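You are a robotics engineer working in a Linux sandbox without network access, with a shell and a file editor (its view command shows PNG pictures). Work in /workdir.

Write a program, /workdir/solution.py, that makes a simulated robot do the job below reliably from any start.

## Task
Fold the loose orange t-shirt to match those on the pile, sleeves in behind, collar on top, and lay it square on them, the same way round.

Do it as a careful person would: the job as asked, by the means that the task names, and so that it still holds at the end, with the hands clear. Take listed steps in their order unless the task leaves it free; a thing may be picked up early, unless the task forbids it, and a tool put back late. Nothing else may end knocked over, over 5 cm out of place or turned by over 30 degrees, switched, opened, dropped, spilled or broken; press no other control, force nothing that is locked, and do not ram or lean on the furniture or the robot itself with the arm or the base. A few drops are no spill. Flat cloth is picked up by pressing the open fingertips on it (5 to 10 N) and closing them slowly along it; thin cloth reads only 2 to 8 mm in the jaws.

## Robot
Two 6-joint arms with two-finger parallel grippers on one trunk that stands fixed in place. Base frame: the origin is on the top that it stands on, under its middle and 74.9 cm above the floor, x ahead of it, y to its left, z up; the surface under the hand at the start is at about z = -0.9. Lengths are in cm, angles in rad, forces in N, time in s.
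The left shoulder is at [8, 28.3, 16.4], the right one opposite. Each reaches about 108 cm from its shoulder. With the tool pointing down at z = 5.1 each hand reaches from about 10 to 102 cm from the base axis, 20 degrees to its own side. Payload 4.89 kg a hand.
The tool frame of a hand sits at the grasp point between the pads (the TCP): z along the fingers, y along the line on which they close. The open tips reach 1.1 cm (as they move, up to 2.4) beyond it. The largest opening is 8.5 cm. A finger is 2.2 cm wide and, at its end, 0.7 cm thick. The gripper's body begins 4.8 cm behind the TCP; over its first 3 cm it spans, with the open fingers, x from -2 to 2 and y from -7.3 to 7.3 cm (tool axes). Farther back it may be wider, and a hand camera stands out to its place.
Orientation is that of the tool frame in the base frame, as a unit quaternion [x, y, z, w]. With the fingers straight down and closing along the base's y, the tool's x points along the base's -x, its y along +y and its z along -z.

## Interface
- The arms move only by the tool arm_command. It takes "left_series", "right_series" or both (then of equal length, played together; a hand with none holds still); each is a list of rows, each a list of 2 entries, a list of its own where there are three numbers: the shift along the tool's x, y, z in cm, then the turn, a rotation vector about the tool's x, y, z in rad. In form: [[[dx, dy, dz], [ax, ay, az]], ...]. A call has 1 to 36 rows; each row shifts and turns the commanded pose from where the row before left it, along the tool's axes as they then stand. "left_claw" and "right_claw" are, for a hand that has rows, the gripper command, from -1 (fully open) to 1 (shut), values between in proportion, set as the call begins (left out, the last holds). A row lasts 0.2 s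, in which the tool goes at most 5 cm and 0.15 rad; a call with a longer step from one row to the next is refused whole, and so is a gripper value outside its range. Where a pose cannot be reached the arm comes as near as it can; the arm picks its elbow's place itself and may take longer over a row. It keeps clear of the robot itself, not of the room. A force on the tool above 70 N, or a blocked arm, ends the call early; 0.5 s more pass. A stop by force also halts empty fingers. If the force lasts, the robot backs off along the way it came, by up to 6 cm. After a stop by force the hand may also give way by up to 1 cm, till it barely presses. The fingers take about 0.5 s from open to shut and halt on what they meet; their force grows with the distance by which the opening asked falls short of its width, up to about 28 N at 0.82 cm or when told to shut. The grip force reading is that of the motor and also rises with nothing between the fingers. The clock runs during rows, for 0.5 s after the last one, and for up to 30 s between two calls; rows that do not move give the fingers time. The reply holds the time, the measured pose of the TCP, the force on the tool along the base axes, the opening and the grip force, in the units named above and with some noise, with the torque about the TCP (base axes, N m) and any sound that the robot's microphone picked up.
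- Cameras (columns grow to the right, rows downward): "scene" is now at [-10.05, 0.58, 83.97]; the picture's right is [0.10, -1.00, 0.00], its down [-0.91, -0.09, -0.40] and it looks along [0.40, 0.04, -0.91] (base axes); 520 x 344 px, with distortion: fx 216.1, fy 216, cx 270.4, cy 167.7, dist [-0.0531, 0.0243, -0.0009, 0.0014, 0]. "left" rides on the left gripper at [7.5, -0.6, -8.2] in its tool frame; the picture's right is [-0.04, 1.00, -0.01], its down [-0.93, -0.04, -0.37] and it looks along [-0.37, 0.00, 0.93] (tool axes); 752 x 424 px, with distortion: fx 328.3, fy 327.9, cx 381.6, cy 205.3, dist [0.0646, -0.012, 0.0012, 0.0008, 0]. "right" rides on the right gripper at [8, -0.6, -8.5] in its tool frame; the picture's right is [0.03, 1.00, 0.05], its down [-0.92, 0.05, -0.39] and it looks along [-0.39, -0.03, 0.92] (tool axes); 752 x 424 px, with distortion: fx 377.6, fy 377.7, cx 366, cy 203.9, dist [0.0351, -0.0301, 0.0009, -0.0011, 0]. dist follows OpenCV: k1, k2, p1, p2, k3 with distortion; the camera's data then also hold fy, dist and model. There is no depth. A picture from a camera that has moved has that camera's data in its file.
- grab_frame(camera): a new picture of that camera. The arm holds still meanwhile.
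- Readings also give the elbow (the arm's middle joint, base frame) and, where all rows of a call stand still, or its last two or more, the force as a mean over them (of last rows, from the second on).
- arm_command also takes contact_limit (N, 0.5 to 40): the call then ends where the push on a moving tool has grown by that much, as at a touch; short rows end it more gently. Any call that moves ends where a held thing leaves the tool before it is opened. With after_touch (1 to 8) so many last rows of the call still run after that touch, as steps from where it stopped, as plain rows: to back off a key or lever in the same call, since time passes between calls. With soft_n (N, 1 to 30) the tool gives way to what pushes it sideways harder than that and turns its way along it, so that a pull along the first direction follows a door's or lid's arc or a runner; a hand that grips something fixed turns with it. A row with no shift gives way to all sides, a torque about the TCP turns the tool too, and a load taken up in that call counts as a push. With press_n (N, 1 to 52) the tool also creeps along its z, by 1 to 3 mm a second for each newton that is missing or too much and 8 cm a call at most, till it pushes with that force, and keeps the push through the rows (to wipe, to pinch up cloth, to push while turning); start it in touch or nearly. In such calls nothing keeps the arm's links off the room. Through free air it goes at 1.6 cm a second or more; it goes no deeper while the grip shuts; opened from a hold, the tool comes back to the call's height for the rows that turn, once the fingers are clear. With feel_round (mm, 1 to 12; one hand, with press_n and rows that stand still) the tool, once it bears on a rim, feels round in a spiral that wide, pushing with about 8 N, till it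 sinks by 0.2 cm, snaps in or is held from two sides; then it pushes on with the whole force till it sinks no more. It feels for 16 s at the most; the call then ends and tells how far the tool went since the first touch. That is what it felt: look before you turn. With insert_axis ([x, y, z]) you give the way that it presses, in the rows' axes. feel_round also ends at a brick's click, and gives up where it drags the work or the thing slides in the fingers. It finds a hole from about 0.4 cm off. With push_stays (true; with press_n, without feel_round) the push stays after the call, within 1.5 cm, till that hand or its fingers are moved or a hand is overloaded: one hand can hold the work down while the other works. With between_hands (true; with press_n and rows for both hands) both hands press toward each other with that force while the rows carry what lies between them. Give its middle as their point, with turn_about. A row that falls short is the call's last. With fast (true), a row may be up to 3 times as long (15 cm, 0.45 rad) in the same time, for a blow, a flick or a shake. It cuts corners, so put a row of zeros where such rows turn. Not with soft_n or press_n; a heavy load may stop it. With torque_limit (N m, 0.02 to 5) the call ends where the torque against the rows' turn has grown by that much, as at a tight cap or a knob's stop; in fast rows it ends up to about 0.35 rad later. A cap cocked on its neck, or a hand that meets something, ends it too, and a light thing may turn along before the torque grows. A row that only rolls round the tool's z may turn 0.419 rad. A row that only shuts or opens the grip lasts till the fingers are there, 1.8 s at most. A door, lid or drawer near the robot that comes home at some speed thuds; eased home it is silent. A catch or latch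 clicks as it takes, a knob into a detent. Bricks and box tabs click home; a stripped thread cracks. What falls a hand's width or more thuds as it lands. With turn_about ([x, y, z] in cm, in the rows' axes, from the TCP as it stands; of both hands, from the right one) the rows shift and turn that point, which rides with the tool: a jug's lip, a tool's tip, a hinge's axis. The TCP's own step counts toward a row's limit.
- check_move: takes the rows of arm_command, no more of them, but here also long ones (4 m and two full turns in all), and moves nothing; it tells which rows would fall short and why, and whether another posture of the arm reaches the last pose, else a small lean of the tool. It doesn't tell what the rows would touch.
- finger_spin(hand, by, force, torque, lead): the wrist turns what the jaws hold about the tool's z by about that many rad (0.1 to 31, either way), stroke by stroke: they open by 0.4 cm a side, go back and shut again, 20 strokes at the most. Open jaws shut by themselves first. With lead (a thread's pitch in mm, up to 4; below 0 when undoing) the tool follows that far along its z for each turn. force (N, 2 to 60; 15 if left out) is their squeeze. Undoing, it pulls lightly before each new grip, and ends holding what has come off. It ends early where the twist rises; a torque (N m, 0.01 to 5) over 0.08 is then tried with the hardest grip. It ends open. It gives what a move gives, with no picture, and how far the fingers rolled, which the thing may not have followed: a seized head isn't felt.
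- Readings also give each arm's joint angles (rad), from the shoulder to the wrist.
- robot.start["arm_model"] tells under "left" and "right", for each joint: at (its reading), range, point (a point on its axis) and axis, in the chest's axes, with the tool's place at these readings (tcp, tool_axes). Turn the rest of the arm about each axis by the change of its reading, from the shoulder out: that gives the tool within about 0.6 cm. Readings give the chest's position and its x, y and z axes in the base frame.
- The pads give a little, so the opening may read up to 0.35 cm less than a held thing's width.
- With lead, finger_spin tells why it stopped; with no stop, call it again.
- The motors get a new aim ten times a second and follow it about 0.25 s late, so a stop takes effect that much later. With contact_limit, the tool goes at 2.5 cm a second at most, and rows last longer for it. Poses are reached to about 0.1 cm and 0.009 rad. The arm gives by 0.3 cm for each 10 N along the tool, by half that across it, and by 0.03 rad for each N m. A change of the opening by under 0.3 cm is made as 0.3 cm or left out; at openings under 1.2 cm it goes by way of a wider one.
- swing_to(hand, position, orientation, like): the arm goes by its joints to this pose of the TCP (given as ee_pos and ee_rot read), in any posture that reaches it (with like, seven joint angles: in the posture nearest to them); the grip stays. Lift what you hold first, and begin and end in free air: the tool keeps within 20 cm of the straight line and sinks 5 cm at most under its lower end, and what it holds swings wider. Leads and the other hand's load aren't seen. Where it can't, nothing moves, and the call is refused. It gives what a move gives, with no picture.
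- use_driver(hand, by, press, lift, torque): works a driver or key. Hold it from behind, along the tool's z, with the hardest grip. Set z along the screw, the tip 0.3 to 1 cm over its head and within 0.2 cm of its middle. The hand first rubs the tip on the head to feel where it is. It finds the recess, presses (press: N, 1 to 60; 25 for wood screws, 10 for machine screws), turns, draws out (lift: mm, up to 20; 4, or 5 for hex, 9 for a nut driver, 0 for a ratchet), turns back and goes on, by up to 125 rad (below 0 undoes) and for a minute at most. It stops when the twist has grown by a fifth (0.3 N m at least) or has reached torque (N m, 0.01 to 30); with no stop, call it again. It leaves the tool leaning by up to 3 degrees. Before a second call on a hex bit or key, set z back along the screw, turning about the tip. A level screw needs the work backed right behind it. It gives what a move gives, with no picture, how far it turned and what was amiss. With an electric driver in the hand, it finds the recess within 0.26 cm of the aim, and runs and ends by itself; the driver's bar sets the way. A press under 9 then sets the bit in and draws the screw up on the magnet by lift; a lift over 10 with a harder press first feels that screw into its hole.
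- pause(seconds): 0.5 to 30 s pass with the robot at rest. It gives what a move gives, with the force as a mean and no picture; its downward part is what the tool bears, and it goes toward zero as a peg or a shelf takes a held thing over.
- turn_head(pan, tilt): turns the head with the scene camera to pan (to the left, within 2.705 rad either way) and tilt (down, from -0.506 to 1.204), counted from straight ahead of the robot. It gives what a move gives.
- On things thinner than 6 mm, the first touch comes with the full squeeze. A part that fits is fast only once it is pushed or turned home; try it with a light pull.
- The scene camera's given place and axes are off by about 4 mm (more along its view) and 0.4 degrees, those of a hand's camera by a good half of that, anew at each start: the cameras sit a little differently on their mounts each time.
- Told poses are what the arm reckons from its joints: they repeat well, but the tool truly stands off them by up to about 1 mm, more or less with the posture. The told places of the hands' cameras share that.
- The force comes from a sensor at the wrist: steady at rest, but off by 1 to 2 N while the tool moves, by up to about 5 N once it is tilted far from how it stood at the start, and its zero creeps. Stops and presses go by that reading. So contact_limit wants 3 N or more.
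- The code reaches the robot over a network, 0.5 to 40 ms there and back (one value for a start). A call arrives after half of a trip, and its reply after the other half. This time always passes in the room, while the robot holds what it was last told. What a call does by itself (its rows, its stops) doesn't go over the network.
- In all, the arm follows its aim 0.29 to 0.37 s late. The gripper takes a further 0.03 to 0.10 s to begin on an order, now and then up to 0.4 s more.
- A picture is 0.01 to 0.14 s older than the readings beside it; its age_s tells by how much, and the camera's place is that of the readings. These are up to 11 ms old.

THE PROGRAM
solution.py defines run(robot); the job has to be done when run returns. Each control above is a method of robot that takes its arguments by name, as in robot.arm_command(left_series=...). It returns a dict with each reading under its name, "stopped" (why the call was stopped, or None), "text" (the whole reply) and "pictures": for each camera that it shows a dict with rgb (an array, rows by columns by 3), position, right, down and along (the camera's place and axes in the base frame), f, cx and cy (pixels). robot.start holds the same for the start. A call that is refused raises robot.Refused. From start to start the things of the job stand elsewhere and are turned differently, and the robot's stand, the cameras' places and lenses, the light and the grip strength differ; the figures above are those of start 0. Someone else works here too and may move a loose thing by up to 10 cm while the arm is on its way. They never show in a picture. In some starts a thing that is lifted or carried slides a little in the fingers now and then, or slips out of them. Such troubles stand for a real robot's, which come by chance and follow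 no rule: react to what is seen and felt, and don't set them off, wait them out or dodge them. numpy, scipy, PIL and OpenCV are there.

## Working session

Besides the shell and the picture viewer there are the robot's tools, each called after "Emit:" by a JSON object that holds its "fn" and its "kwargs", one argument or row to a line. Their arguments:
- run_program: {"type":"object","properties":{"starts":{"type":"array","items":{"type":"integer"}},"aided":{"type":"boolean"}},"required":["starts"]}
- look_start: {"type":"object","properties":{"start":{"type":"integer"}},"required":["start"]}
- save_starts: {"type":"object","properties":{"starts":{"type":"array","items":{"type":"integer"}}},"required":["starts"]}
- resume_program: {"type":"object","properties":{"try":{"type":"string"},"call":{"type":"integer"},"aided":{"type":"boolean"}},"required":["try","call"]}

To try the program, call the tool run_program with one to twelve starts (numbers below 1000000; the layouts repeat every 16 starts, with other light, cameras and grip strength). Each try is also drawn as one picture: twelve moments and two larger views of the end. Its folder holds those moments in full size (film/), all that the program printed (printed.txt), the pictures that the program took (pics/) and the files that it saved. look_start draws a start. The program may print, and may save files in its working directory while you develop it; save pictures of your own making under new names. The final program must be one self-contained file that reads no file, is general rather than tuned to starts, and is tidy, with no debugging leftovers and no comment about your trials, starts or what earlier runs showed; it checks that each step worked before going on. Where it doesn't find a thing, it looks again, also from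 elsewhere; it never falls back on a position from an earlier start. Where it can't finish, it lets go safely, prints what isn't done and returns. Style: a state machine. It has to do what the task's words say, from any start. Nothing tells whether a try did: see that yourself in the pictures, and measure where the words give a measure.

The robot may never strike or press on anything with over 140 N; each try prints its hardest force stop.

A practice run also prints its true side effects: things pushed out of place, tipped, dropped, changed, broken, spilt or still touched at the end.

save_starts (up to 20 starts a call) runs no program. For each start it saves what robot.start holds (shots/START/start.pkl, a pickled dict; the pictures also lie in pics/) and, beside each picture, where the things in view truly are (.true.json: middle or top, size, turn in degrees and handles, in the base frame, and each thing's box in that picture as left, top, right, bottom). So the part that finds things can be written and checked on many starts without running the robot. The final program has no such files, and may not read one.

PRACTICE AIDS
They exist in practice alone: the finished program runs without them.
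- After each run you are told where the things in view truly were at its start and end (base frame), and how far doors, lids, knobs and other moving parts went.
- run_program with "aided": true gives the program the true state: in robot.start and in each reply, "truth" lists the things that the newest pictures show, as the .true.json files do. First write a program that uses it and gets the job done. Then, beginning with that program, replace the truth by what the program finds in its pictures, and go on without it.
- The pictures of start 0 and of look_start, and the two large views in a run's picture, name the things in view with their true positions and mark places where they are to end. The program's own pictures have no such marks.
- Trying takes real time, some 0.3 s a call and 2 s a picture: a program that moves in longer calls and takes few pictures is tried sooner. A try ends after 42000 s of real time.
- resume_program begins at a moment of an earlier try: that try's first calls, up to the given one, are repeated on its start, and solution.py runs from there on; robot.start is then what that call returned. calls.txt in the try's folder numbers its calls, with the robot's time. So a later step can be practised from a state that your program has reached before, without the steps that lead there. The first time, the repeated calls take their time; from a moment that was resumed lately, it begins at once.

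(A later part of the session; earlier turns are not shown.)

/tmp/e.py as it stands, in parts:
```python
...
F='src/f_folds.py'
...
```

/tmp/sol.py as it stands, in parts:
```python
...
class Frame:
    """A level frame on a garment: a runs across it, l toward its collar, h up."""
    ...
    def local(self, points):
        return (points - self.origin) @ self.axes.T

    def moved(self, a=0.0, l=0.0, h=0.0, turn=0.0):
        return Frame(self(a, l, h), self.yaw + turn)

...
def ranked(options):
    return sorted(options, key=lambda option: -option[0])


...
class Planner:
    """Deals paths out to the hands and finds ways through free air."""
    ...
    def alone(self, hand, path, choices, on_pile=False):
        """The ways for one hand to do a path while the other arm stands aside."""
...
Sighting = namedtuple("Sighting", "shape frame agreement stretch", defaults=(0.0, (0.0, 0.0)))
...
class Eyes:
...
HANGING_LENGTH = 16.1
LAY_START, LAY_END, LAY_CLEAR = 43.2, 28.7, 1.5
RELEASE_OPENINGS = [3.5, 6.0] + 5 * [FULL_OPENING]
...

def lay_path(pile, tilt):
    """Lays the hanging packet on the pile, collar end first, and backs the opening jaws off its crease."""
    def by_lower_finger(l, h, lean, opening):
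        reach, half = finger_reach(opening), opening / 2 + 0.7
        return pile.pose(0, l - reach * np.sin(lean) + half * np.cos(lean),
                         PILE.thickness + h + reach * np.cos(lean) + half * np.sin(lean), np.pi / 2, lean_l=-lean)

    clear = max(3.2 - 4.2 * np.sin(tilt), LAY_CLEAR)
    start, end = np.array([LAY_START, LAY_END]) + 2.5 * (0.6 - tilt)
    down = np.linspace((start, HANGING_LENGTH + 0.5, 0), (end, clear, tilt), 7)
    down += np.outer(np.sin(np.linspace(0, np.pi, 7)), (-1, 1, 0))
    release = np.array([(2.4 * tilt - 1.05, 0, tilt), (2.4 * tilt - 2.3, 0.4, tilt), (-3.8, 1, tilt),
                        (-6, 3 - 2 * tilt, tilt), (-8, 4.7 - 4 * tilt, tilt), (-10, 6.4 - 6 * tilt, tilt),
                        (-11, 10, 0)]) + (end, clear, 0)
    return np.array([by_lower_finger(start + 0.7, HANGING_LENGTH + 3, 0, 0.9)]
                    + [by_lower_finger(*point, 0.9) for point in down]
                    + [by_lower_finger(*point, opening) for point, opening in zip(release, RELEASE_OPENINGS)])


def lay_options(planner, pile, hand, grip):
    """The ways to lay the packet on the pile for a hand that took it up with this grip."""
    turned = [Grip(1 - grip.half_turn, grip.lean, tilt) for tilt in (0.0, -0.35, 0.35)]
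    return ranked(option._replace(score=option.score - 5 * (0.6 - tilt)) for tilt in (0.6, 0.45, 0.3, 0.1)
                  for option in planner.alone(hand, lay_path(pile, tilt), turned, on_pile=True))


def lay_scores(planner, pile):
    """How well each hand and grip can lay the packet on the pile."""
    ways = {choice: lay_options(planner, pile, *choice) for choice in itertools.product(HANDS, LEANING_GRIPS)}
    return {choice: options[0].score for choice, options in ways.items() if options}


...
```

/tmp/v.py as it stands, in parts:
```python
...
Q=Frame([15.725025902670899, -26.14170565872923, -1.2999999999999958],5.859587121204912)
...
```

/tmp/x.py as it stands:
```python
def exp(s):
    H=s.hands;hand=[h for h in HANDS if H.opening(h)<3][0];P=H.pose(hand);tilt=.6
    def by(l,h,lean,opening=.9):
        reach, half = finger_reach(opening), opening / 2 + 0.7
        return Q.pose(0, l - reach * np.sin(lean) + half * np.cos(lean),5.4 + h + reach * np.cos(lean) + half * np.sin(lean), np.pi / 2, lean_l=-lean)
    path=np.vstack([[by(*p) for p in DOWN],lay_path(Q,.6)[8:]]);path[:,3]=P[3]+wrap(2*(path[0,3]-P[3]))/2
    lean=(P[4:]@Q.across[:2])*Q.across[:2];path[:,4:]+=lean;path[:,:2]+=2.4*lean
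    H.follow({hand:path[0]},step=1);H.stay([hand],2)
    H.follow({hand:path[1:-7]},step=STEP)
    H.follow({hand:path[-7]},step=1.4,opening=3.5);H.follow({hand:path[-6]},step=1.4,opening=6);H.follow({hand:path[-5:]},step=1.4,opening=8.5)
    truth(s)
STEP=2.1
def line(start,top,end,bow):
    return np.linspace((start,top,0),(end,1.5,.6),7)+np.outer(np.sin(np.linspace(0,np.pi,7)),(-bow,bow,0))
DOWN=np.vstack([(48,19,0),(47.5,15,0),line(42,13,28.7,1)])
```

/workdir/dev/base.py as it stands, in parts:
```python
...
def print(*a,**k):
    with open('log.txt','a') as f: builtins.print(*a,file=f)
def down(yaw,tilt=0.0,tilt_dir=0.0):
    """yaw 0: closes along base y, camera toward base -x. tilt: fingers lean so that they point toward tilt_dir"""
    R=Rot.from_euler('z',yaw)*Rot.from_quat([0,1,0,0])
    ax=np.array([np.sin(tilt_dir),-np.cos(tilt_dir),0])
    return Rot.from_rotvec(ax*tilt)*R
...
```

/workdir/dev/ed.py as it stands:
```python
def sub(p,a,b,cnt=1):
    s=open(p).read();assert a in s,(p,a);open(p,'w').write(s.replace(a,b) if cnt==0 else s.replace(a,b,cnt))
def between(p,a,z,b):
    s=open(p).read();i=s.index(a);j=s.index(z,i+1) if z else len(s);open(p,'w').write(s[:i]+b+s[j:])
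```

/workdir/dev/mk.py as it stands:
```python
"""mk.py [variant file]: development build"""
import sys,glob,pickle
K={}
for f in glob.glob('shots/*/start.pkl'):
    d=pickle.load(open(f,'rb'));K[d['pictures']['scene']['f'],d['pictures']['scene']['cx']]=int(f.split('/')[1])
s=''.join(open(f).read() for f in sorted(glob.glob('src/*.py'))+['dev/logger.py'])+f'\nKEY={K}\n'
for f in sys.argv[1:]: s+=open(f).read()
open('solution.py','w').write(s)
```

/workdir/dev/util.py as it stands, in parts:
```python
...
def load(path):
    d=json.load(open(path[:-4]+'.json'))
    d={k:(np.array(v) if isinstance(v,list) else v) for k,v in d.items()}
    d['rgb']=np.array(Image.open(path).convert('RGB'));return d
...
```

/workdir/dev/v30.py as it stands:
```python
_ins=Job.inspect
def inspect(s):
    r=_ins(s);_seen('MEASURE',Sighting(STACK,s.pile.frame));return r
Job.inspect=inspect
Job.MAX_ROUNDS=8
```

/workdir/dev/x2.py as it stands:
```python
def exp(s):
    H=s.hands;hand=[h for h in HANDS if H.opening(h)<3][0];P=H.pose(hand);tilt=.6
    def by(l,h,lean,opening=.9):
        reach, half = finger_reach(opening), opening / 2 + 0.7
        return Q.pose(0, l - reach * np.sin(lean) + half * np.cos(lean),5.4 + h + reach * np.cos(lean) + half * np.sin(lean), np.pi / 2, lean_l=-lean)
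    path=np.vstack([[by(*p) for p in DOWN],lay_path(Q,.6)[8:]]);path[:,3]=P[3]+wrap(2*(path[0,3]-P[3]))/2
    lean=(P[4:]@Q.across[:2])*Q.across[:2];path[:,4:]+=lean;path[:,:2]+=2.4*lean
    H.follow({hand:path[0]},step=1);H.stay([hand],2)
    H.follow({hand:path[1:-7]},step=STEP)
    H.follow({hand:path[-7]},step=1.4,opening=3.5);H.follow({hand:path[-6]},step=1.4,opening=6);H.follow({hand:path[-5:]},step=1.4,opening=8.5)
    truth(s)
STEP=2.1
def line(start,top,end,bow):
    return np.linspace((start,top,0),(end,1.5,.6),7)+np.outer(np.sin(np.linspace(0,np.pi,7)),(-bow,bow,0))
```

View /tmp/f.png

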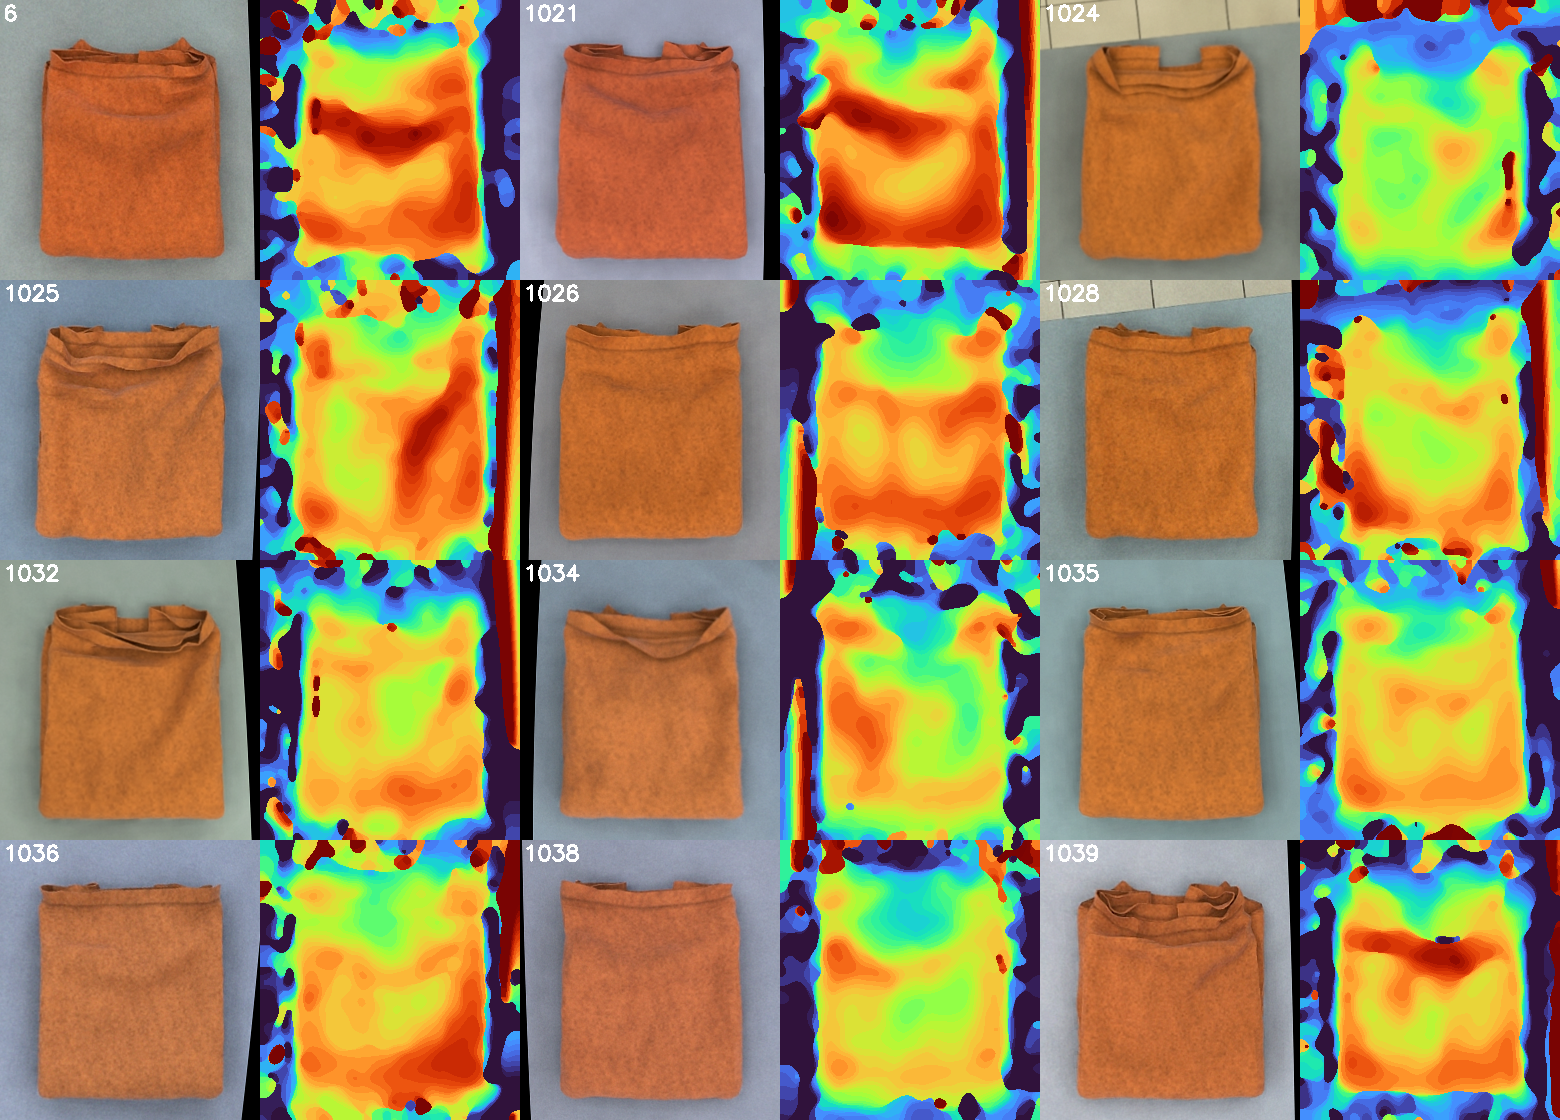

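```bash
cd /workdir && cat > dev/pick.py <<'E'
import pickle,sys,glob,re,numpy as np;sys.path.insert(0,'/tmp');import sol as S
np.set_printoptions(precision=1,suppress=True,floatmode='fixed',sign=' ')
for d in sorted(sum((glob.glob(f'runs/{r}_*') for r in sys.argv[1:]),[])):
    R=pickle.load(open(d+'/rec.pkl','rb'));M=lambda n:[r for r in R if r['kind']=='MEASURE' and r['shape']==n]
    if not M('PILE'): continue
    K=S.Frame(M('PACKET')[-1]['o'],M('PACKET')[-1]['yaw']);Q=S.Frame(M('PILE')[0]['o'],M('PILE')[0]['yaw']).moved(h=5.4)
    P=[r for r in R if r['kind']=='pic' and r['cam']=='scene']
    if not P[-1]['truth']: continue
    T=lambda r:([t for t in r['truth'] if t['name']=='orange t-shirt']+[None])[0];p,h=T(P[-3]),T(P[-1])
    log=open(d+'/log.txt').read().split('STATE take_up')[-1].split('STATE lay_down')[0]
    pre=log.split('GRIP')[0].strip().split('\n');pos=lambda l:np.array(eval(re.search(r'\| . (\[.*?\])',l).group(1)))
    w=re.findall(r'w([\d.]+)',log)
    print(d[5:].replace('_start',' ').ljust(8),'pk c',K.local(np.array(p['centre']))[:2],'n',K.local(np.array(p['neck']))[:2],'grip',K.local(pos(pre[-2])),w[-2:],'| hang c %.1f'%Q.local(np.array(h['centre']))[0],'n',Q.local(np.array(h['neck'])),'F',[round(eval(x)[2]) for x in re.findall(r'F(\[.*?\])',log)][-8:-1])
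E
python dev/pick.py 033; grep -A22 "STATE take_up" runs/033_start1034/log.txt | tail -12; grep -A8 "STATE lay_down" runs/033_start1034/log.txt
```

```text
033 1021 pk c [  0.4  32.2] n [  0.7  42.9] grip [-0.0 27.7  3.0] ['1.08', '1.08'] | hang c -0.3 n [-0.3 48.8  4.2] F [6, 6, 7, 6, 5, 7, 3]
033 1024 pk c [  0.1  31.4] n [-0.5 41.5] grip [-0.0 27.7  2.8] ['1.08', '1.08'] | hang c -0.0 n [  0.1  48.3   5.2] F [5, 8, 7, 6, 5, 10, 3]
033 1025 pk c [  0.2  32.3] n [  0.6  42.6] grip [-0.1 27.8  2.7] ['0.97', '0.89'] | hang c -0.1 n [-0.5 50.9  3.5] F [6, 6, 7, 5, 5, 8, 4]
033 1026 pk c [-0.1 32.2] n [-0.2 42.8] grip [-0.1 27.7  2.5] ['0.88', '0.83'] | hang c 0.0 n [  0.3  46.9   2.8] F [5, 6, 7, 5, 4, 6, 2]
033 1028 pk c [-0.0 32.2] n [-0.1 42.6] grip [  0.0  27.8   2.7] ['1.01', '0.94'] | hang c 0.1 n [-0.3 46.5  2.7] F [6, 7, 9, 7, 3, 6, 2]
033 1032 pk c [  0.0  32.1] n [  0.2  42.6] grip [  0.8  27.8   3.3] ['1.01', '0.95'] | hang c 0.1 n [  0.8  45.0   3.5] F [6, 7, 8, 5, 5, 4, 0]
033 1034 pk c [-0.2 32.0] n [  0.3  42.9] grip [-0.1 27.8  2.3] ['1.01', '0.94'] | hang c -0.4 n [-2.1 48.2  3.3] F [6, 6, 8, 6, 6, 8, 2]
033 1035 pk c [  0.3  32.0] n [  0.5  42.5] grip [-0.7 27.8  3.2] ['1.12', '1.03'] | hang c -0.4 n [-0.7 50.1  3.9] F [6, 6, 7, 7, 5, 6, 2]
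033 1036 pk c [  0.5  31.8] n [  0.6  42.1] grip [-0.0 27.7  2.9] ['1.09', '1.01'] | hang c -0.6 n [-0.9 47.6  4.3] F [6, 7, 8, 7, 5, 6, 3]
033 1038 pk c [-0.1 31.6] n [  0.4  41.8] grip [-0.0 27.8  2.7] ['0.92', '0.88'] | hang c 0.3 n [  0.1  49.3   4.4] F [6, 5, 9, 6, 4, 6, 3]
033 1039 pk c [  0.1  32.2] n [  0.7  42.7] grip [  0.0  27.8   4.1] ['0.95', '0.92'] | hang c -0.4 n [-0.4 49.5  3.9] F [7, 8, 7, 6, 7, 7, 2]
033 6    pk c [  0.1  32.0] n [  0.3  42.9] grip [-0.0 27.8  3.2] ['0.93', '0.87'] | hang c -0.2 n [  0.3  46.3   3.4] F [5, 7, 7, 6, 5, 10, 3]
[1058] 91 t=169 {'left_series': 3}  | l [46.34, -2.64, 3.99] F[-0.2, 0.0, 0.5] w8.5 , tilt: [0.0, 1.201]
[1069] 92 t=170 {'contact_limit': 6, 'left_series': 4}  | l [46.32, -2.42, 2.21] F[0.3, -0.2, 0.0] w8.5 , tilt: [0.0, 1.201]
[1096] 93 t=172 {'press_n': 7, 'left_series': 5}  | l [46.26, -2.31, 0.99] F[0.2, -0.3, 2.0] w8.5 , tilt: [0.0, 1.201]
[1130] 94 t=174 {'press_n': 7, 'left_series': 5}  | l [46.26, -2.36, 0.94] F[2.0, 0.2, 6.2] w8.57 , tilt: [0.0, 1.201]
[1131] 95 pic scene
[1164] 96 t=175 {'press_n': 6, 'left_series': 1, 'left_claw': -0.67}  | l [45.97, -2.0, 1.49] F[3.0, -2.9, 6.4] w7.21 , tilt: [0.0, 1.201]
[1190] 97 t=177 {'press_n': 6, 'left_series': 1, 'left_claw': -0.33}  | l [45.6, -1.57, 1.88] F[4.1, -2.9, 7.5] w5.63 , tilt: [0.0, 1.201]
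[1220] 98 t=178 {'press_n': 6, 'left_series': 1, 'left_claw': 0.01}  | l [45.18, -1.07, 2.09] F[3.0, -3.4, 6.5] w3.92 , tilt: [0.0, 1.201]
[1250] 99 t=180 {'press_n': 6, 'left_series': 1, 'left_claw': 0.35}  | l [44.77, -0.65, 2.14] F[2.7, -2.4, 5.5] w2.73 , tilt: [0.0, 1.201]
[1286] 100 t=181 {'press_n': 6, 'left_series': 1, 'left_claw': 0.69}  | l [44.32, -0.14, 2.14] F[-1.6, 0.3, 8.4] w1.44 , tilt: [0.0, 1.201]
[1362] 101 t=183 {'left_series': 1, 'left_claw': 1.0}  | l [44.28, -0.13, 2.48] F[-0.4, 0.5, 2.5] w1.01 , tilt: [0.0, 1.201]
[1362] GRIP [(1.01, 2.48)]
[1725] STATE lay_down
[2108] 104 t=194 {'left_series': 36, 'right_series': 36}  | l [33.98, 49.5, 26.19] F[0.0, -0.1, -0.1] w0.84 | r [50.11, -33.03, 39.87] F[-0.2, -0.4, -0.1] w8.5 , tilt: [0.0, 1.201]
[2108] BEGIN 4.0 {'left': [[0.01, 0.0, 0.0], [0.01, 0.01, -0.6]]}
[2138] 105 t=196 {'left_series': 3}  | l [33.99, 49.5, 26.21] F[0.0, -0.2, -0.3] w0.84 , tilt: [0.0, 1.201]
[2139] 106 pic scene
[2279] 107 t=199 {'left_series': 14}  | l [34.34, 32.77, 9.08] F[0.7, 0.6, 1.0] w0.84 , tilt: [0.0, 1.201]
[2311] 108 t=200 {'left_series': 2, 'left_claw': 0.18}  | l [34.34, 34.34, 9.75] F[0.8, -0.3, -0.7] w3.57 , tilt: [0.0, 1.201]
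[2338] 109 t=202 {'left_series': 1, 'left_claw': -0.41}  | l [34.35, 34.46, 10.39] F[0.6, 0.5, -0.4] w6.05 , tilt: [0.0, 1.201]
[2371] 110 t=205 {'left_series': 14, 'left_claw': -1.0}  | l [34.4, 27.12, 17.59] F[0.1, 0.0, -0.3] w8.5 , tilt: [0.0, 1.201]
```

```bash
cd /workdir && (cat dev/x2.py; echo "DOWN=np.vstack([(50,19,0),(49.5,15,0),line(43,11,28.2,1)])") > /tmp/x.py; python dev/res.py 033_start1034 1034 /tmp/x.py
```

```text
(no output)
```

Emit:
{"fn": "resume_program", "kwargs": {
  "try": "033_start1034",
  "call": 106,
  "aided": true
}}

```text
start 1034: the program ran to its end; ended at 217 s after 12 calls; force stops 0; side effects: none; picture: runs/040_start1034/film.png
truly, at the start (base frame, cm): orange t-shirt middle [28.7, 3.1, -0.4], its own corners (two of the hem, then the upper outer ends) [[53.7, -10.8, -0.5], [49.8, 22.3, -0.4], [14.5, 26.8, -0.4], [20.3, -23.3, -0.3]], the middle of its top edge [8.6, 0.8, -0.5], 100% lying open; folded orange t-shirt middle [34.8, 38.0, 4.3]; folded orange t-shirt middle [34.2, 38.1, 2.3]; folded orange t-shirt middle [34.8, 37.5, 0.4]
truly, at the end (base frame, cm): orange t-shirt middle [34.2, 37.1, 6.8], its own corners (two of the hem, then the upper outer ends) [[29.4, 47.0, 5.8], [35.0, 47.7, 6.9], [29.6, 37.7, 6.7], [40.0, 41.1, 7.6]], the middle of its top edge [32.1, 48.5, 6.4], 26% lying open; folded orange t-shirt middle [34.7, 38.0, 4.3]; folded orange t-shirt middle [34.2, 38.0, 2.3]; folded orange t-shirt middle [34.8, 37.5, 0.3]
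 top 4.0 c [-0.1,33.1] neck [-2.0,44.5] [[-9.1,43.3],[-7.7,23.0],[9.9,25.8],[5.0,45.5]] pile [0.4,34.0]
```

```bash
cd /workdir && python dev/res.py 033_start1032 1032 /tmp/x.py
```

```text
(no output)
```

Emit:
{"fn": "resume_program", "kwargs": {
  "try": "033_start1032",
  "call": 103,
  "aided": true
}}

```text
start 1032: the program ran to its end; ended at 202 s after 12 calls; force stops 0; side effects: none; picture: runs/041_start1032/film.png
truly, at the start (base frame, cm): orange t-shirt middle [39.0, -2.4, -0.8], its own corners (two of the hem, then the upper outer ends) [[12.3, 7.8, -0.8], [20.8, -24.4, -0.8], [56.4, -23.9, -0.7], [43.6, 24.9, -0.7]], the middle of its top edge [58.6, 2.7, -0.8], 100% lying open; folded orange t-shirt middle [46.6, -40.2, 4.0]; folded orange t-shirt middle [47.0, -39.7, 1.9]; folded orange t-shirt middle [46.2, -40.0, 0.0]
truly, at the end (base frame, cm): orange t-shirt middle [46.0, -40.1, 6.2], its own corners (two of the hem, then the upper outer ends) [[57.4, -42.0, 5.9], [54.0, -47.3, 5.3], [51.1, -36.1, 6.5], [44.1, -45.0, 5.8]], the middle of its top edge [56.1, -45.7, 5.4], 26% lying open; folded orange t-shirt middle [46.6, -40.2, 3.9]; folded orange t-shirt middle [47.0, -39.7, 1.9]; folded orange t-shirt middle [46.2, -40.0, 0.0]
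 top 4.7 c [0.3,33.3] neck [1.2,44.8] [[-6.6,45.2],[-9.3,25.1],[8.0,23.4],[9.5,43.2]] pile [0.1,33.9]
```

```bash
cd /workdir && python dev/res.py 033_start1028 1028 /tmp/x.py
```

```text
(no output)
```

Emit:
{"fn": "resume_program", "kwargs": {
  "try": "033_start1028",
  "call": 103,
  "aided": true
}}

```text
start 1028: the program ran to its end; ended at 204 s after 12 calls; force stops 0; side effects: none; picture: runs/042_start1028/film.png
truly, at the start (base frame, cm): orange t-shirt middle [27.1, 2.4, 0.0], its own corners (two of the hem, then the upper outer ends) [[3.1, -13.0, -0.1], [34.1, -25.3, 0.0], [54.8, 3.8, 0.0], [7.9, 22.3, 0.0]], the middle of its top edge [34.6, 21.3, -0.1], 100% lying open; folded orange t-shirt middle [55.9, -21.1, 4.7]; folded orange t-shirt middle [55.6, -20.6, 2.7]; folded orange t-shirt middle [55.5, -21.4, 0.7]
truly, at the end (base frame, cm): orange t-shirt middle [56.4, -20.7, 7.2], its own corners (two of the hem, then the upper outer ends) [[61.6, -10.3, 6.5], [65.8, -15.9, 6.6], [54.9, -14.7, 8.0], [62.8, -23.9, 7.8]], the middle of its top edge [65.8, -14.3, 5.7], 24% lying open; folded orange t-shirt middle [55.9, -21.1, 4.6]; folded orange t-shirt middle [55.6, -20.6, 2.6]; folded orange t-shirt middle [55.5, -21.4, 0.7]
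 top 5.0 c [0.1,34.4] neck [0.7,45.8] [[-8.1,44.1],[-7.9,25.5],[7.8,25.9],[7.2,46.0]] pile [0.1,33.8]
```

```bash
cd /workdir && cat dev/fake2.py dev/ed.py dev/lay.py; ls shots | tr '\n' ' '
```

```text
"""kinematic fake robot that renders the ideal shapes"""
import sys,pickle,json,os,numpy as np,cv2
sys.path.insert(0,'/workdir');sys.path.insert(0,'/workdir/dev')
os.makedirs('/tmp/fake',exist_ok=True);os.chdir('/tmp/fake');os.system('rm -f log.txt')
import solution as S
from scipy.spatial.transform import Rotation as Rot
class Fake:
    class Refused(Exception): pass
    def __init__(s,k):
        s.start=pickle.load(open(f'/workdir/shots/{k}/start.pkl','rb'));s.s=dict(s.start,stopped=None,text='head pan\n')
        s.scene,a,b=pickle.load(open('/tmp/R.pkl','rb'))[k];s.shape,s.F,s.Q=S.FACE_UP,S.Frame(*a),S.Frame(*b);s.P=S.Planner(s.start)
        s.w={h:0. for h in S.HANDS}
    def check_move(s,**k): return dict(text='ok')
    def turn_head(s,**k): return dict(s.s)
    def arm_command(s,**k):
        for h in S.HANDS:
            if h+'_series' not in k: continue
            assert 0<len(k[h+'_series'])<=36
            p=np.array(s.s[h+'_ee_pos']);R=Rot.from_quat(s.s[h+'_ee_rot'])
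            for d,a in k[h+'_series']:
                assert np.linalg.norm(d)<=5.001 and np.linalg.norm(a)<=.15,(d,a)
                p=p+R.apply(d);R=R*Rot.from_rotvec(a);s.w[h]+=S.wrap(S.pose_from(p,R.as_quat())[3]-s.w[h])
            s.s[h+'_ee_pos']=p.round(2).tolist();s.s[h+'_ee_rot']=R.as_quat().tolist();s.s[h+'_joint angles']=[0]*6+[s.w[h]*s.P.arms[h].side]
            if h+'_claw' in k: assert -1<=k[h+'_claw']<=1;s.s[h+'_gripper_width']=max(.9,(1-k[h+'_claw'])*4.25)
            n=len(k[h+'_series']);s.s[h+'_force']=[0,0,k.get('press_n',0)]
        s.s['t']+=n*.2+.5
        return dict(s.s)
    def grab_frame(s,camera):
        p=dict(s.scene if camera=='scene' else s.start['pictures'][camera])
        if camera!='scene':
            R=Rot.from_quat(s.s[camera+'_ee_rot'])*Rot.from_quat(s.start[camera+'_ee_rot']).inv()
            p['position']=s.s[camera+'_ee_pos']+R.apply(np.subtract(p['position'],s.start[camera+'_ee_pos']))
            for k in('right','down','along'): p[k]=R.apply(p[k])
        im=np.zeros_like(p['rgb']);im[:]=(110,130,150)
        for sh,F in ((S.PILE,s.Q),(s.shape,s.F)):
            if sh is s.shape is S.PILE and F is s.Q: continue
            for poly,c in [(sh.outline,(180,90,40))]+[(S.PRINT,(60,60,80))]*sh.face_up:
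                cv2.fillPoly(im,[np.int32(np.stack(S.project(p,F(*poly.T,sh.thickness)),1)*16)],c,cv2.LINE_AA,4)
        p['rgb']=im;return dict(s.s,pictures={camera:p})
r=Fake(int(sys.argv[1]))
def after(name,f):
    g=getattr(S.Job,name)
    def h(s):
        x=g(s);f(s);return x
    h.__name__=name;setattr(S.Job,name,h)
def put(sh,F): r.shape,r.F=sh,F
after('turn_over',lambda j:put(j.shirt.shape,j.shirt.frame));after('fold_side',lambda j:put(S.STRIP,r.F));after('fold_hem',lambda j:put(S.PACKET,r.F));after('lay_down',lambda j:put(S.PILE,r.Q.moved(h=2.2)))
S.run(r);print('t',r.s['t'])
def sub(p,a,b,cnt=1):
    s=open(p).read();assert a in s,(p,a);open(p,'w').write(s.replace(a,b) if cnt==0 else s.replace(a,b,cnt))
def between(p,a,z,b):
    s=open(p).read();i=s.index(a);j=s.index(z,i+1) if z else len(s);open(p,'w').write(s[:i]+b+s[j:])
import sys;sys.path.insert(0,'dev')
from util import *
ims=[]
for s in range(16):
    p=load(f'shots/{s}/pics/000_scene.png');k=dict(x0=-30,x1=95,y0=-70,y1=70,s=3.2)
    im=grid(top(p,-.5,**k),step=20,**k);cv2.putText(im,str(s),(30,35),0,.9,(0,255,0),2);ims.append(im)
Image.fromarray(np.vstack([np.hstack(ims[i:i+4]) for i in range(0,16,4)])).save('pics/m.png')
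0 1 10 101 1010 1014 1021 1026 1028 1032 1034 11 115 117 12 13 133 14 149 15 16 165 17 181 19 2 20 21 22 23 26 27 29 3 31 35 37 4 5 51 53 6 67 69 7 8 83 85 9 99 
```

```bash
cd /workdir && cp -r src old/src_033 && python - <<'E'
import sys;sys.path.insert(0,'dev')
from ed import *
p='src/f_folds.py'
sub(p,"LAY_START, LAY_END, LAY_CLEAR = 43.2, 28.7, 1.5","LAY_START, LAY_END, LAY_CLEAR = 42.0, 28.5, 1.5\nLAY_DRAG = 5.5")
sub(p,'''"""Lays the hanging packet on the pile, collar end first, and backs the opening jaws off its crease."""''','''"""Trails the hanging packet onto the pile, collar end first, and backs the opening jaws off its crease."""''')
sub(p,"down = np.linspace((start, HANGING_LENGTH + 0.5, 0), (end, clear, tilt), 7)","down = np.linspace((start, HANGING_LENGTH - 3, 0), (end, clear, tilt), 7)")
sub(p,'''    return np.array([by_lower_finger(start + 0.7, HANGING_LENGTH + 3, 0, 0.9)]
''','''    return np.array([by_lower_finger(start + LAY_DRAG, HANGING_LENGTH + rise, 0, 0.9) for rise in (3, -1)]
''')
E
cat > /tmp/ls.py <<'E'
import sys,pickle,importlib.util,numpy as np
R=pickle.load(open('/tmp/R.pkl','rb'))
def mod(p):
    s=importlib.util.spec_from_file_location('m',p);m=importlib.util.module_from_spec(s);s.loader.exec_module(m);return m
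A,B=mod('/tmp/sol_old.py'),mod('/tmp/sol.py')
for k in range(16):
    st=pickle.load(open(f'/workdir/shots/{k}/start.pkl','rb'));o=[]
    for S in (A,B):
        P=S.Planner(st);Q=S.Frame(*R[k][2]);P.pile=S.Sighting(S.PILE,Q);sc=S.lay_scores(P,Q);b=max(sc,key=sc.get);o.append((b[0],tuple(b[1]),round(sc[b],1)))
    print(k,Q(0,34).round(),round(np.degrees(Q.yaw)),o)
E
cat old/src_033/*.py > /tmp/sol_old.py; cat src/*.py > /tmp/sol.py; python /tmp/ls.py
```

```text
0 [ 61. -28.   0.] 65 [('right', (0, 0.0, 0.0), 4.0), ('right', (0, 0.0, 0.0), 4.0)]
1 [ 26. -14.   0.] 65 [('right', (0, 0.0, 0.0), 1.5), ('right', (0, 0.0, 0.0), 1.5)]Traceback (most recent call last):
  File "/tmp/ls.py", line 9, in <module>
    P=S.Planner(st);Q=S.Frame(*R[k][2]);P.pile=S.Sighting(S.PILE,Q);sc=S.lay_scores(P,Q);b=max(sc,key=sc.get);o.append((b[0],tuple(b[1]),round(sc[b],1)))
                               ~^^^
KeyError: 2
```

```bash
cd /workdir && sed -i 's/for k in range(16):/for k in sorted(R):/' /tmp/ls.py; python /tmp/ls.py; cp /tmp/R.pkl dev/R.pkl
```

```text
0 [ 61. -28.   0.] 65 [('right', (0, 0.0, 0.0), 4.0), ('right', (0, 0.0, 0.0), 4.0)]
1 [ 26. -14.   0.] 65 [('right', (0, 0.0, 0.0), 1.5), ('right', (0, 0.0, 0.0), 1.5)]
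3 [ 35. -14.   0.] 15 [('left', (0, 0.0, 0.0), 4.0), ('left', (0, 0.0, 0.0), 4.0)]
4 [ 55. -21.   0.] 38 [('right', (0, 0.0, 0.0), 4.0), ('right', (0, 0.0, 0.0), 4.0)]
6 [ 24. -14.   0.] 314 [('left', (0, 0.0, 0.0), np.float64(3.5)), ('left', (0, 0.0, 0.0), np.float64(3.4))]
7 [31. 36.  0.] 206 [('left', (0, 0.0, 0.0), np.float64(2.9)), ('left', (0, -0.3, 0.0), 2.8)]
10 [35. 39.  0.] 91 [('left', (0, 0.0, 0.0), 4.0), ('left', (0, 0.0, 0.0), 4.0)]
11 [ -8. -17.   0.] 304 [('right', (1, -0.3, 0.0), -0.0), ('right', (1, -0.3, 0.0), np.float64(-1.4))]
12 [ 22. -13.   0.] 0 [('right', (1, 0.0, 0.0), np.float64(3.5)), ('right', (1, 0.0, 0.0), np.float64(3.5))]
13 [ -7. -22.   0.] 15 [('right', (1, 0.0, 0.0), 4.0), ('right', (1, 0.0, 0.0), 4.0)]
14 [35. 39.  0.] 168 [('left', (0, 0.0, 0.0), np.float64(2.7)), ('left', (0, -0.3, 0.0), np.float64(1.4))]
15 [21. 24.  0.] 193 [('left', (0, 0.0, 0.0), np.float64(3.5)), ('left', (0, 0.0, 0.0), np.float64(3.0))]
```

```bash
cd /workdir && python - <<'E'
import sys;sys.path.insert(0,'dev')
from ed import *
p='src/f_folds.py'
sub(p,"LAY_START, LAY_END, LAY_CLEAR = 42.0, 28.5, 1.5\nLAY_DRAG = 5.5","LAY_START, LAY_END, LAY_CLEAR = 43.3, 28.5, 1.5")
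sub(p,"def lay_path(pile, tilt):","def lay_path(pile, tilt, trail):")
sub(p,"down = np.linspace((start, HANGING_LENGTH - 3, 0), (end, clear, tilt), 7)","down = np.linspace((start - 0.25 * trail, HANGING_LENGTH + 0.5 - 0.65 * trail, 0), (end, clear, tilt), 7)")
between(p,"    return np.array([by_lower_finger(start + LAY_DRAG","                    + [by_lower_finger(*point, opening)",'''    return np.array([by_lower_finger(*point, 0.9) for point in (*landing, *down)]
''')
sub(p,"    release = np.array([(2.4","    landing = [(down[0, 0] + trail, height, 0) for height in (HANGING_LENGTH + 3, down[0, 1] + 2)]\n    release = np.array([(2.4")
between(p,"    return ranked(option._replace(score=option.score - 5 * (0.6 - tilt))","def lay_scores",'''    return ranked(option._replace(score=option.score - 5 * (0.6 - tilt) - 0.15 * (5.5 - trail))
                  for tilt, trail in itertools.product((0.6, 0.45, 0.3, 0.1), (5.5, 3.0, 0.0))
                  for option in planner.alone(hand, lay_path(pile, tilt, trail), turned, on_pile=True))


''')
E
cat src/*.py > /tmp/sol.py; time python /tmp/ls.py; python dev/mk.py dev/v30.py; time python dev/fake2.py 11; cat /tmp/fake/log.txt | grep -v "t=" | cut -c1-150 | tail -30
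```

```text
0 [ 61. -28.   0.] 65 [('right', (0, 0.0, 0.0), 4.0), ('right', (0, 0.0, 0.0), 4.0)]
1 [ 26. -14.   0.] 65 [('right', (0, 0.0, 0.0), 1.5), ('right', (0, 0.0, 0.0), 1.5)]
3 [ 35. -14.   0.] 15 [('left', (0, 0.0, 0.0), 4.0), ('left', (0, 0.0, 0.0), 4.0)]
4 [ 55. -21.   0.] 38 [('right', (0, 0.0, 0.0), 4.0), ('right', (0, 0.0, 0.0), 4.0)]
6 [ 24. -14.   0.] 314 [('left', (0, 0.0, 0.0), np.float64(3.5)), ('left', (0, 0.0, 0.0), np.float64(3.4))]
7 [31. 36.  0.] 206 [('left', (0, 0.0, 0.0), np.float64(2.9)), ('left', (0, -0.3, 0.0), 2.8)]
10 [35. 39.  0.] 91 [('left', (0, 0.0, 0.0), 4.0), ('left', (0, 0.0, 0.0), 4.0)]
11 [ -8. -17.   0.] 304 [('right', (1, -0.3, 0.0), -0.0), ('right', (1, -0.3, 0.0), np.float64(-0.6))]
12 [ 22. -13.   0.] 0 [('right', (1, 0.0, 0.0), np.float64(3.5)), ('right', (1, 0.0, 0.0), np.float64(3.5))]
13 [ -7. -22.   0.] 15 [('right', (1, 0.0, 0.0), 4.0), ('right', (1, 0.0, 0.0), 4.0)]
14 [35. 39.  0.] 168 [('left', (0, 0.0, 0.0), np.float64(2.7)), ('left', (0, -0.3, 0.0), 2.1)]
15 [21. 24.  0.] 193 [('left', (0, 0.0, 0.0), np.float64(3.5)), ('left', (0, 0.0, 0.0), np.float64(3.0))]
The shirt is turned by 0 degrees and overhangs the pile by 0.0 cm.
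The shirt lies folded on the pile.
t 216.29999999999976
[   9] STATE take_stock
[   9] STATE survey
[   9] 73 pic scene
[   9] FIND PILE [ -7.8 -17.1   1.3] 304 agree 1.00 [0. 0.]
[   9] FIND PACKET [54.1 -3.4  1.3] 341 agree 1.00 [0.5 0.5]
[   9] BEGIN -2.3 {'right': [[1.24, 0.08, 0.22], [1.24, 0.08, 0.22]]}
[   9] 77 pic right
[   9] 79 pic right
[   9] MEASURE PACKET [54.2 -3.4  1.3] 341 agree 1.00 [0.2 0.2]
[   9] STATE take_up
[   9] BEGIN -2.6 {'right': [[3.74, -0.19, -0.13], [3.74, -0.19, -0.13]]}
[   9] 83 pic right
[   9] 85 pic right
[   9] MEASURE PILE [ -7.8 -17.3   0.7] 305 agree 1.00 [0. 0.]
[  10] STATE reach_for
[  10] BEGIN -0.4 {'right': [[-1.9, -0.02, 0.32], [-1.9, 0.1, 0.28]]}
[  10] 92 pic scene
[  10] GRIP [(0.9, 4.82)]
[  10] STATE lay_down
[  10] BEGIN -0.4 {'right': [[0.6, -0.35, -0.02], [0.6, -0.32, -0.06]]}
[  10] 104 pic scene
[  10] STATE smooth
[  10] BEGIN -1.7 {'right': [[-0.97, 0.0, 0.0], [-0.97, 0.0, 0.0]]}
[  10] STATE take_stock
[  10] STATE inspect
[  10] BEGIN -2.6 {'right': [[3.74, -0.19, -0.13], [3.74, -0.19, -0.13]]}
[  10] 135 pic right
[  10] 137 pic right
[  11] MEASURE STACK [ -7.8 -17.3   0.7] 305 agree 0.00 [0. 0.]
[  11] STATE stand_clear
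real	0m8.655s
user	0m8.775s
sys	0m0.076s

real	0m11.051s
user	0m10.848s
sys	0m0.396s
```

Emit:
{"fn": "run_program", "kwargs": {
  "starts": [1040,1041,1043,1045,1046,1047,1049,1051,1052,1053,1054,1055],
  "aided": true
}}

```text
start 1040: the program ran to its end; ended at 252 s after 137 calls; force stops 0; side effects: none; picture: runs/043_start1040/film.png
truly, at the start (base frame, cm): orange t-shirt middle [33.4, 2.9, -0.7], its own corners (two of the hem, then the upper outer ends) [[5.4, -2.5, -0.8], [29.6, -25.3, -0.7], [59.4, -6.2, -0.8], [22.8, 28.5, -0.6]], the middle of its top edge [47.3, 17.7, -0.8], 100% lying open; folded orange t-shirt middle [60.5, -28.2, 4.0]; folded orange t-shirt middle [60.0, -27.8, 2.0]; folded orange t-shirt middle [60.3, -28.6, 0.0]
truly, at the end (base frame, cm): orange t-shirt middle [60.2, -28.7, 4.9], its own corners (two of the hem, then the upper outer ends) [[61.6, -17.2, 5.1], [66.7, -20.3, 4.9], [57.6, -24.2, 4.8], [67.1, -29.4, 5.2]], the middle of its top edge [65.1, -18.9, 5.0], 26% lying open; folded orange t-shirt middle [60.4, -28.2, 3.2]; folded orange t-shirt middle [60.0, -27.8, 1.6]; folded orange t-shirt middle [60.3, -28.6, -0.1]
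The shirt is turned by 1 degrees and overhangs the pile by 0.1 cm.
The shirt lies folded on the pile.

start 1041: the program ran to its end; ended at 252 s after 137 calls; force stops 0; side effects: none; picture: runs/043_start1041/film.png
truly, at the start (base frame, cm): orange t-shirt middle [48.2, 23.0, -0.3], its own corners (two of the hem, then the upper outer ends) [[25.5, 40.2, -0.3], [24.7, 6.9, -0.3], [59.1, -2.5, -0.2], [60.3, 47.9, -0.2]], the middle of its top edge [68.5, 22.5, -0.3], 100% lying open; folded orange t-shirt middle [25.8, -14.4, 4.4]; folded orange t-shirt middle [25.3, -14.0, 2.4]; folded orange t-shirt middle [25.6, -14.8, 0.5]
truly, at the end (base frame, cm): orange t-shirt middle [25.9, -13.5, 5.9], its own corners (two of the hem, then the upper outer ends) [[27.8, -2.0, 5.4], [32.0, -4.3, 5.7], [21.3, -8.3, 6.5], [28.7, -15.1, 5.8]], the middle of its top edge [30.3, -3.3, 5.8], 24% lying open
The shirt is turned by 5 degrees and overhangs the pile by 1.9 cm.
The shirt lies folded on the pile.

start 1043: the program ran to its end; ended at 93 s after 52 calls; force stops 0; side effects: none; picture: runs/043_start1043/film.png
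truly, at the start (base frame, cm): orange t-shirt middle [37.5, 17.6, -0.2], its own corners (two of the hem, then the upper outer ends) [[17.9, 38.2, -0.5], [11.8, 5.7, -0.5], [44.5, -8.3, 3.5], [53.3, 40.2, -0.2]], the middle of its top edge [57.2, 13.9, -0.5], 100% lying open; folded orange t-shirt middle [35.7, -14.9, 4.3]; folded orange t-shirt middle [35.6, -14.3, 2.3]; folded orange t-shirt middle [35.3, -15.0, 0.3]
truly, at the end (base frame, cm): orange t-shirt middle [41.3, 23.9, -0.1], its own corners (two of the hem, then the upper outer ends) [[23.3, 44.0, -0.5], [17.9, 11.2, -0.5], [45.1, -2.1, 1.7], [57.3, 45.6, -0.1]], the middle of its top edge [57.5, 21.1, -0.5], 89% lying open; folded orange t-shirt middle [37.4, -10.2, 3.9]; folded orange t-shirt middle [35.7, -14.2, 2.2]; folded orange t-shirt middle [35.3, -15.0, 0.3]
Not done: fold the shirt and lay it on the pile, for it is caught in the pile and drags that along.

start 1045: the program ran to its end; ended at 270 s after 139 calls; force stops 0; side effects: none; picture: runs/043_start1045/film.png
truly, at the start (base frame, cm): orange t-shirt middle [42.0, 7.7, -0.5], its own corners (two of the hem, then the upper outer ends) [[14.4, 14.8, -0.6], [26.4, -16.2, -0.5], [61.7, -11.7, -0.4], [43.5, 35.3, -0.5]], the middle of its top edge [60.9, 15.0, -0.6], 100% lying open; folded orange t-shirt middle [54.4, -43.0, 4.2]; folded orange t-shirt middle [54.3, -42.4, 2.2]; folded orange t-shirt middle [54.0, -43.2, 0.2]
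truly, at the end (base frame, cm): orange t-shirt middle [53.7, -42.9, 5.8], its own corners (two of the hem, then the upper outer ends) [[62.5, -34.1, 5.2], [65.0, -42.2, 5.6], [53.2, -38.3, 5.5], [58.0, -47.1, 6.3]], the middle of its top edge [64.3, -39.4, 5.6], 26% lying open; folded orange t-shirt middle [54.4, -42.9, 3.7]; folded orange t-shirt middle [54.3, -42.4, 1.9]; folded orange t-shirt middle [53.9, -43.1, 0.1]
The shirt is turned by 1 degrees and overhangs the pile by 0.5 cm.
The shirt lies folded on the pile.

start 1046: the program ran to its end; ended at 241 s after 136 calls; force stops 0; side effects: none; picture: runs/043_start1046/film.png
truly, at the start (base frame, cm): orange t-shirt middle [46.4, 24.9, 0.2], its own corners (two of the hem, then the upper outer ends) [[28.5, 47.2, 0.2], [19.6, 15.1, 0.2], [50.7, -2.4, 0.3], [64.1, 46.2, 0.2]], the middle of its top edge [65.9, 19.6, 0.2], 100% lying open; folded orange t-shirt middle [23.9, -14.6, 4.9]; folded orange t-shirt middle [24.4, -14.3, 2.9]; folded orange t-shirt middle [23.6, -14.3, 1.0]
truly, at the end (base frame, cm): orange t-shirt middle [24.1, -14.6, 6.1], its own corners (two of the hem, then the upper outer ends) [[34.2, -20.0, 6.4], [29.4, -24.6, 6.5], [30.5, -12.1, 6.4], [22.5, -18.6, 5.9]], the middle of its top edge [31.3, -23.1, 6.4], 27% lying open
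The shirt is turned by 0 degrees and overhangs the pile by 1.7 cm.
The shirt lies folded on the pile.

start 1047: the program ran to its end; ended at 272 s after 137 calls; force stops 0; side effects: none; picture: runs/043_start1047/film.png
truly, at the start (base frame, cm): orange t-shirt middle [27.7, -14.9, 0.1], its own corners (two of the hem, then the upper outer ends) [[55.8, -19.7, 0.0], [41.3, 10.2, 0.1], [6.4, 2.8, 0.2], [28.5, -42.5, 0.1]], the middle of its top edge [9.5, -23.7, 0.0], 100% lying open; pizza box lid flap middle [72.0, -89.6, 0.0], turned to 0.0 degrees (shut 90.0, open 0.0)
truly, at the end (base frame, cm): orange t-shirt middle [31.9, 38.3, 5.9], its own corners (two of the hem, then the upper outer ends) [[22.6, 31.7, 5.9], [22.2, 36.2, 6.3], [31.2, 31.6, 6.1], [30.6, 41.0, 5.5]], the middle of its top edge [21.7, 34.2, 5.7], 25% lying open; folded orange t-shirt middle [31.4, 37.4, 4.1]; folded orange t-shirt middle [31.5, 36.7, 2.5]; folded orange t-shirt middle [31.7, 37.5, 0.8]
truly, parts that move: pizza box lid flap turns from 90 (shut) to 0 (open) degrees: 0 at the start, 0 to 0 on the way, 0 at the end
The shirt is turned by 2 degrees and overhangs the pile by 0.5 cm.
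The shirt lies folded on the pile.

start 1049: the program ran to its end; ended at 270 s after 137 calls; force stops 0; side effects: none; picture: runs/043_start1049/film.png
truly, at the start (base frame, cm): orange t-shirt middle [42.0, 20.0, -0.4], its own corners (two of the hem, then the upper outer ends) [[21.0, 39.4, -0.4], [16.9, 6.3, -0.4], [50.2, -6.4, -0.3], [56.4, 43.6, -0.3]], the middle of its top edge [62.1, 17.5, -0.4], 100% lying open; folded orange t-shirt middle [21.7, -12.5, 4.4]; folded orange t-shirt middle [21.8, -11.9, 2.4]; folded orange t-shirt middle [21.3, -12.6, 0.4]
truly, at the end (base frame, cm): orange t-shirt middle [21.6, -12.8, 5.6], its own corners (two of the hem, then the upper outer ends) [[32.8, -7.9, 5.7], [33.0, -15.7, 6.1], [24.2, -6.1, 6.1], [22.5, -17.3, 5.3]], the middle of its top edge [32.6, -12.6, 6.1], 25% lying open
The shirt is turned by 2 degrees and overhangs the pile by 1.1 cm.
The shirt lies folded on the pile.

start 1051: the program ran to its end; ended at 267 s after 137 calls; force stops 0; side effects: none; picture: runs/043_start1051/film.png
truly, at the start (base frame, cm): orange t-shirt middle [36.7, 6.1, -0.6], its own corners (two of the hem, then the upper outer ends) [[30.6, 34.0, -0.6], [8.4, 9.2, -0.6], [28.4, -20.3, -0.5], [62.1, 17.2, -0.5]], the middle of its top edge [51.8, -7.4, -0.6], 100% lying open
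truly, at the end (base frame, cm): orange t-shirt middle [-8.5, -16.5, 5.6], its own corners (two of the hem, then the upper outer ends) [[0.7, -23.7, 5.5], [-4.6, -26.4, 5.1], [-1.7, -14.5, 5.8], [-12.9, -20.7, 5.7]], the middle of its top edge [-1.8, -25.3, 5.5], 25% lying open
The shirt is turned by 1 degrees and overhangs the pile by 0.2 cm.
The shirt lies folded on the pile.

start 1052: the program ran to its end; ended at 268 s after 137 calls; force stops 0; side effects: none; picture: runs/043_start1052/film.png
truly, at the start (base frame, cm): orange t-shirt middle [43.6, 26.9, 0.0], its own corners (two of the hem, then the upper outer ends) [[22.9, 46.6, -0.1], [18.3, 13.6, 0.0], [51.4, 0.3, 0.0], [58.5, 50.1, 0.0]], the middle of its top edge [63.6, 24.0, -0.1], 100% lying open; folded orange t-shirt middle [21.1, -12.8, 4.7]; folded orange t-shirt middle [21.2, -12.2, 2.7]; folded orange t-shirt middle [20.6, -12.8, 0.7]
truly, at the end (base frame, cm): orange t-shirt middle [20.5, -12.3, 6.1], its own corners (two of the hem, then the upper outer ends) [[32.0, -8.3, 6.6], [32.0, -17.6, 5.8], [22.7, -6.6, 6.3], [21.0, -18.0, 5.8]], the middle of its top edge [31.7, -11.8, 6.5], 27% lying open
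The shirt is turned by 2 degrees and overhangs the pile by 1.1 cm.
The shirt lies folded on the pile.

start 1053: the program ran to its end; ended at 230 s after 120 calls; force stops 0; side effects: none; picture: runs/043_start1053/film.png
truly, at the start (base frame, cm): orange t-shirt middle [35.2, 8.3, 0.1], its own corners (two of the hem, then the upper outer ends) [[20.3, 32.6, 0.0], [7.4, 1.9, 0.1], [36.1, -19.4, 0.1], [55.5, 27.2, 0.1]], the middle of its top edge [53.9, 0.5, 0.0], 100% lying open
truly, at the end (base frame, cm): orange t-shirt middle [-8.4, -22.7, 7.1], its own corners (two of the hem, then the upper outer ends) [[1.9, -17.6, 6.3], [2.6, -22.1, 7.2], [-6.6, -16.6, 7.3], [-6.1, -28.2, 6.7]], the middle of its top edge [2.3, -19.8, 7.7], 25% lying open
smooth: an arm fell short of its path
The shirt is turned by 0 degrees and overhangs the pile by 0.9 cm.
The shirt lies folded on the pile.

start 1054: the program ran to its end; ended at 258 s after 137 calls; force stops 0; side effects: none; picture: runs/043_start1054/film.png
truly, at the start (base frame, cm): orange t-shirt middle [28.4, 3.7, -0.5], its own corners (two of the hem, then the upper outer ends) [[52.8, -11.0, -0.6], [50.1, 22.2, -0.5], [14.9, 28.0, -0.5], [19.0, -22.3, -0.4]], the middle of its top edge [8.2, 2.1, -0.6], 100% lying open; folded orange t-shirt middle [37.3, 40.5, 4.2]; folded orange t-shirt middle [37.0, 40.0, 2.2]; folded orange t-shirt middle [37.7, 40.4, 0.3]
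truly, at the end (base frame, cm): orange t-shirt middle [37.9, 40.4, 4.9], its own corners (two of the hem, then the upper outer ends) [[26.5, 39.6, 5.8], [28.4, 45.9, 5.0], [33.9, 34.4, 5.2], [37.1, 46.1, 4.8]], the middle of its top edge [27.0, 42.3, 5.0], 26% lying open; folded orange t-shirt middle [37.4, 40.5, 3.2]; folded orange t-shirt middle [37.1, 39.9, 1.7]
The shirt is turned by 4 degrees and overhangs the pile by 0.5 cm.
The shirt lies folded on the pile.

start 1055: the program ran to its end; ended at 261 s after 136 calls; force stops 0; side effects: none; picture: runs/043_start1055/film.png
truly, at the start (base frame, cm): orange t-shirt middle [31.8, -20.3, 0.0], its own corners (two of the hem, then the upper outer ends) [[60.1, -23.0, 0.0], [43.3, 5.7, 0.0], [9.9, -4.1, -0.1], [34.5, -47.9, 0.1]], the middle of its top edge [14.2, -30.4, 0.0], 100% lying open
truly, at the end (base frame, cm): orange t-shirt middle [21.4, 24.4, 5.5], its own corners (two of the hem, then the upper outer ends) [[12.2, 18.6, 6.3], [12.7, 25.2, 6.0], [19.2, 18.6, 6.6], [19.9, 28.6, 5.0]], the middle of its top edge [9.8, 22.2, 5.5], 24% lying open
The shirt is turned by 5 degrees and overhangs the pile by 1.1 cm.
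The shirt lies folded on the pile.
```

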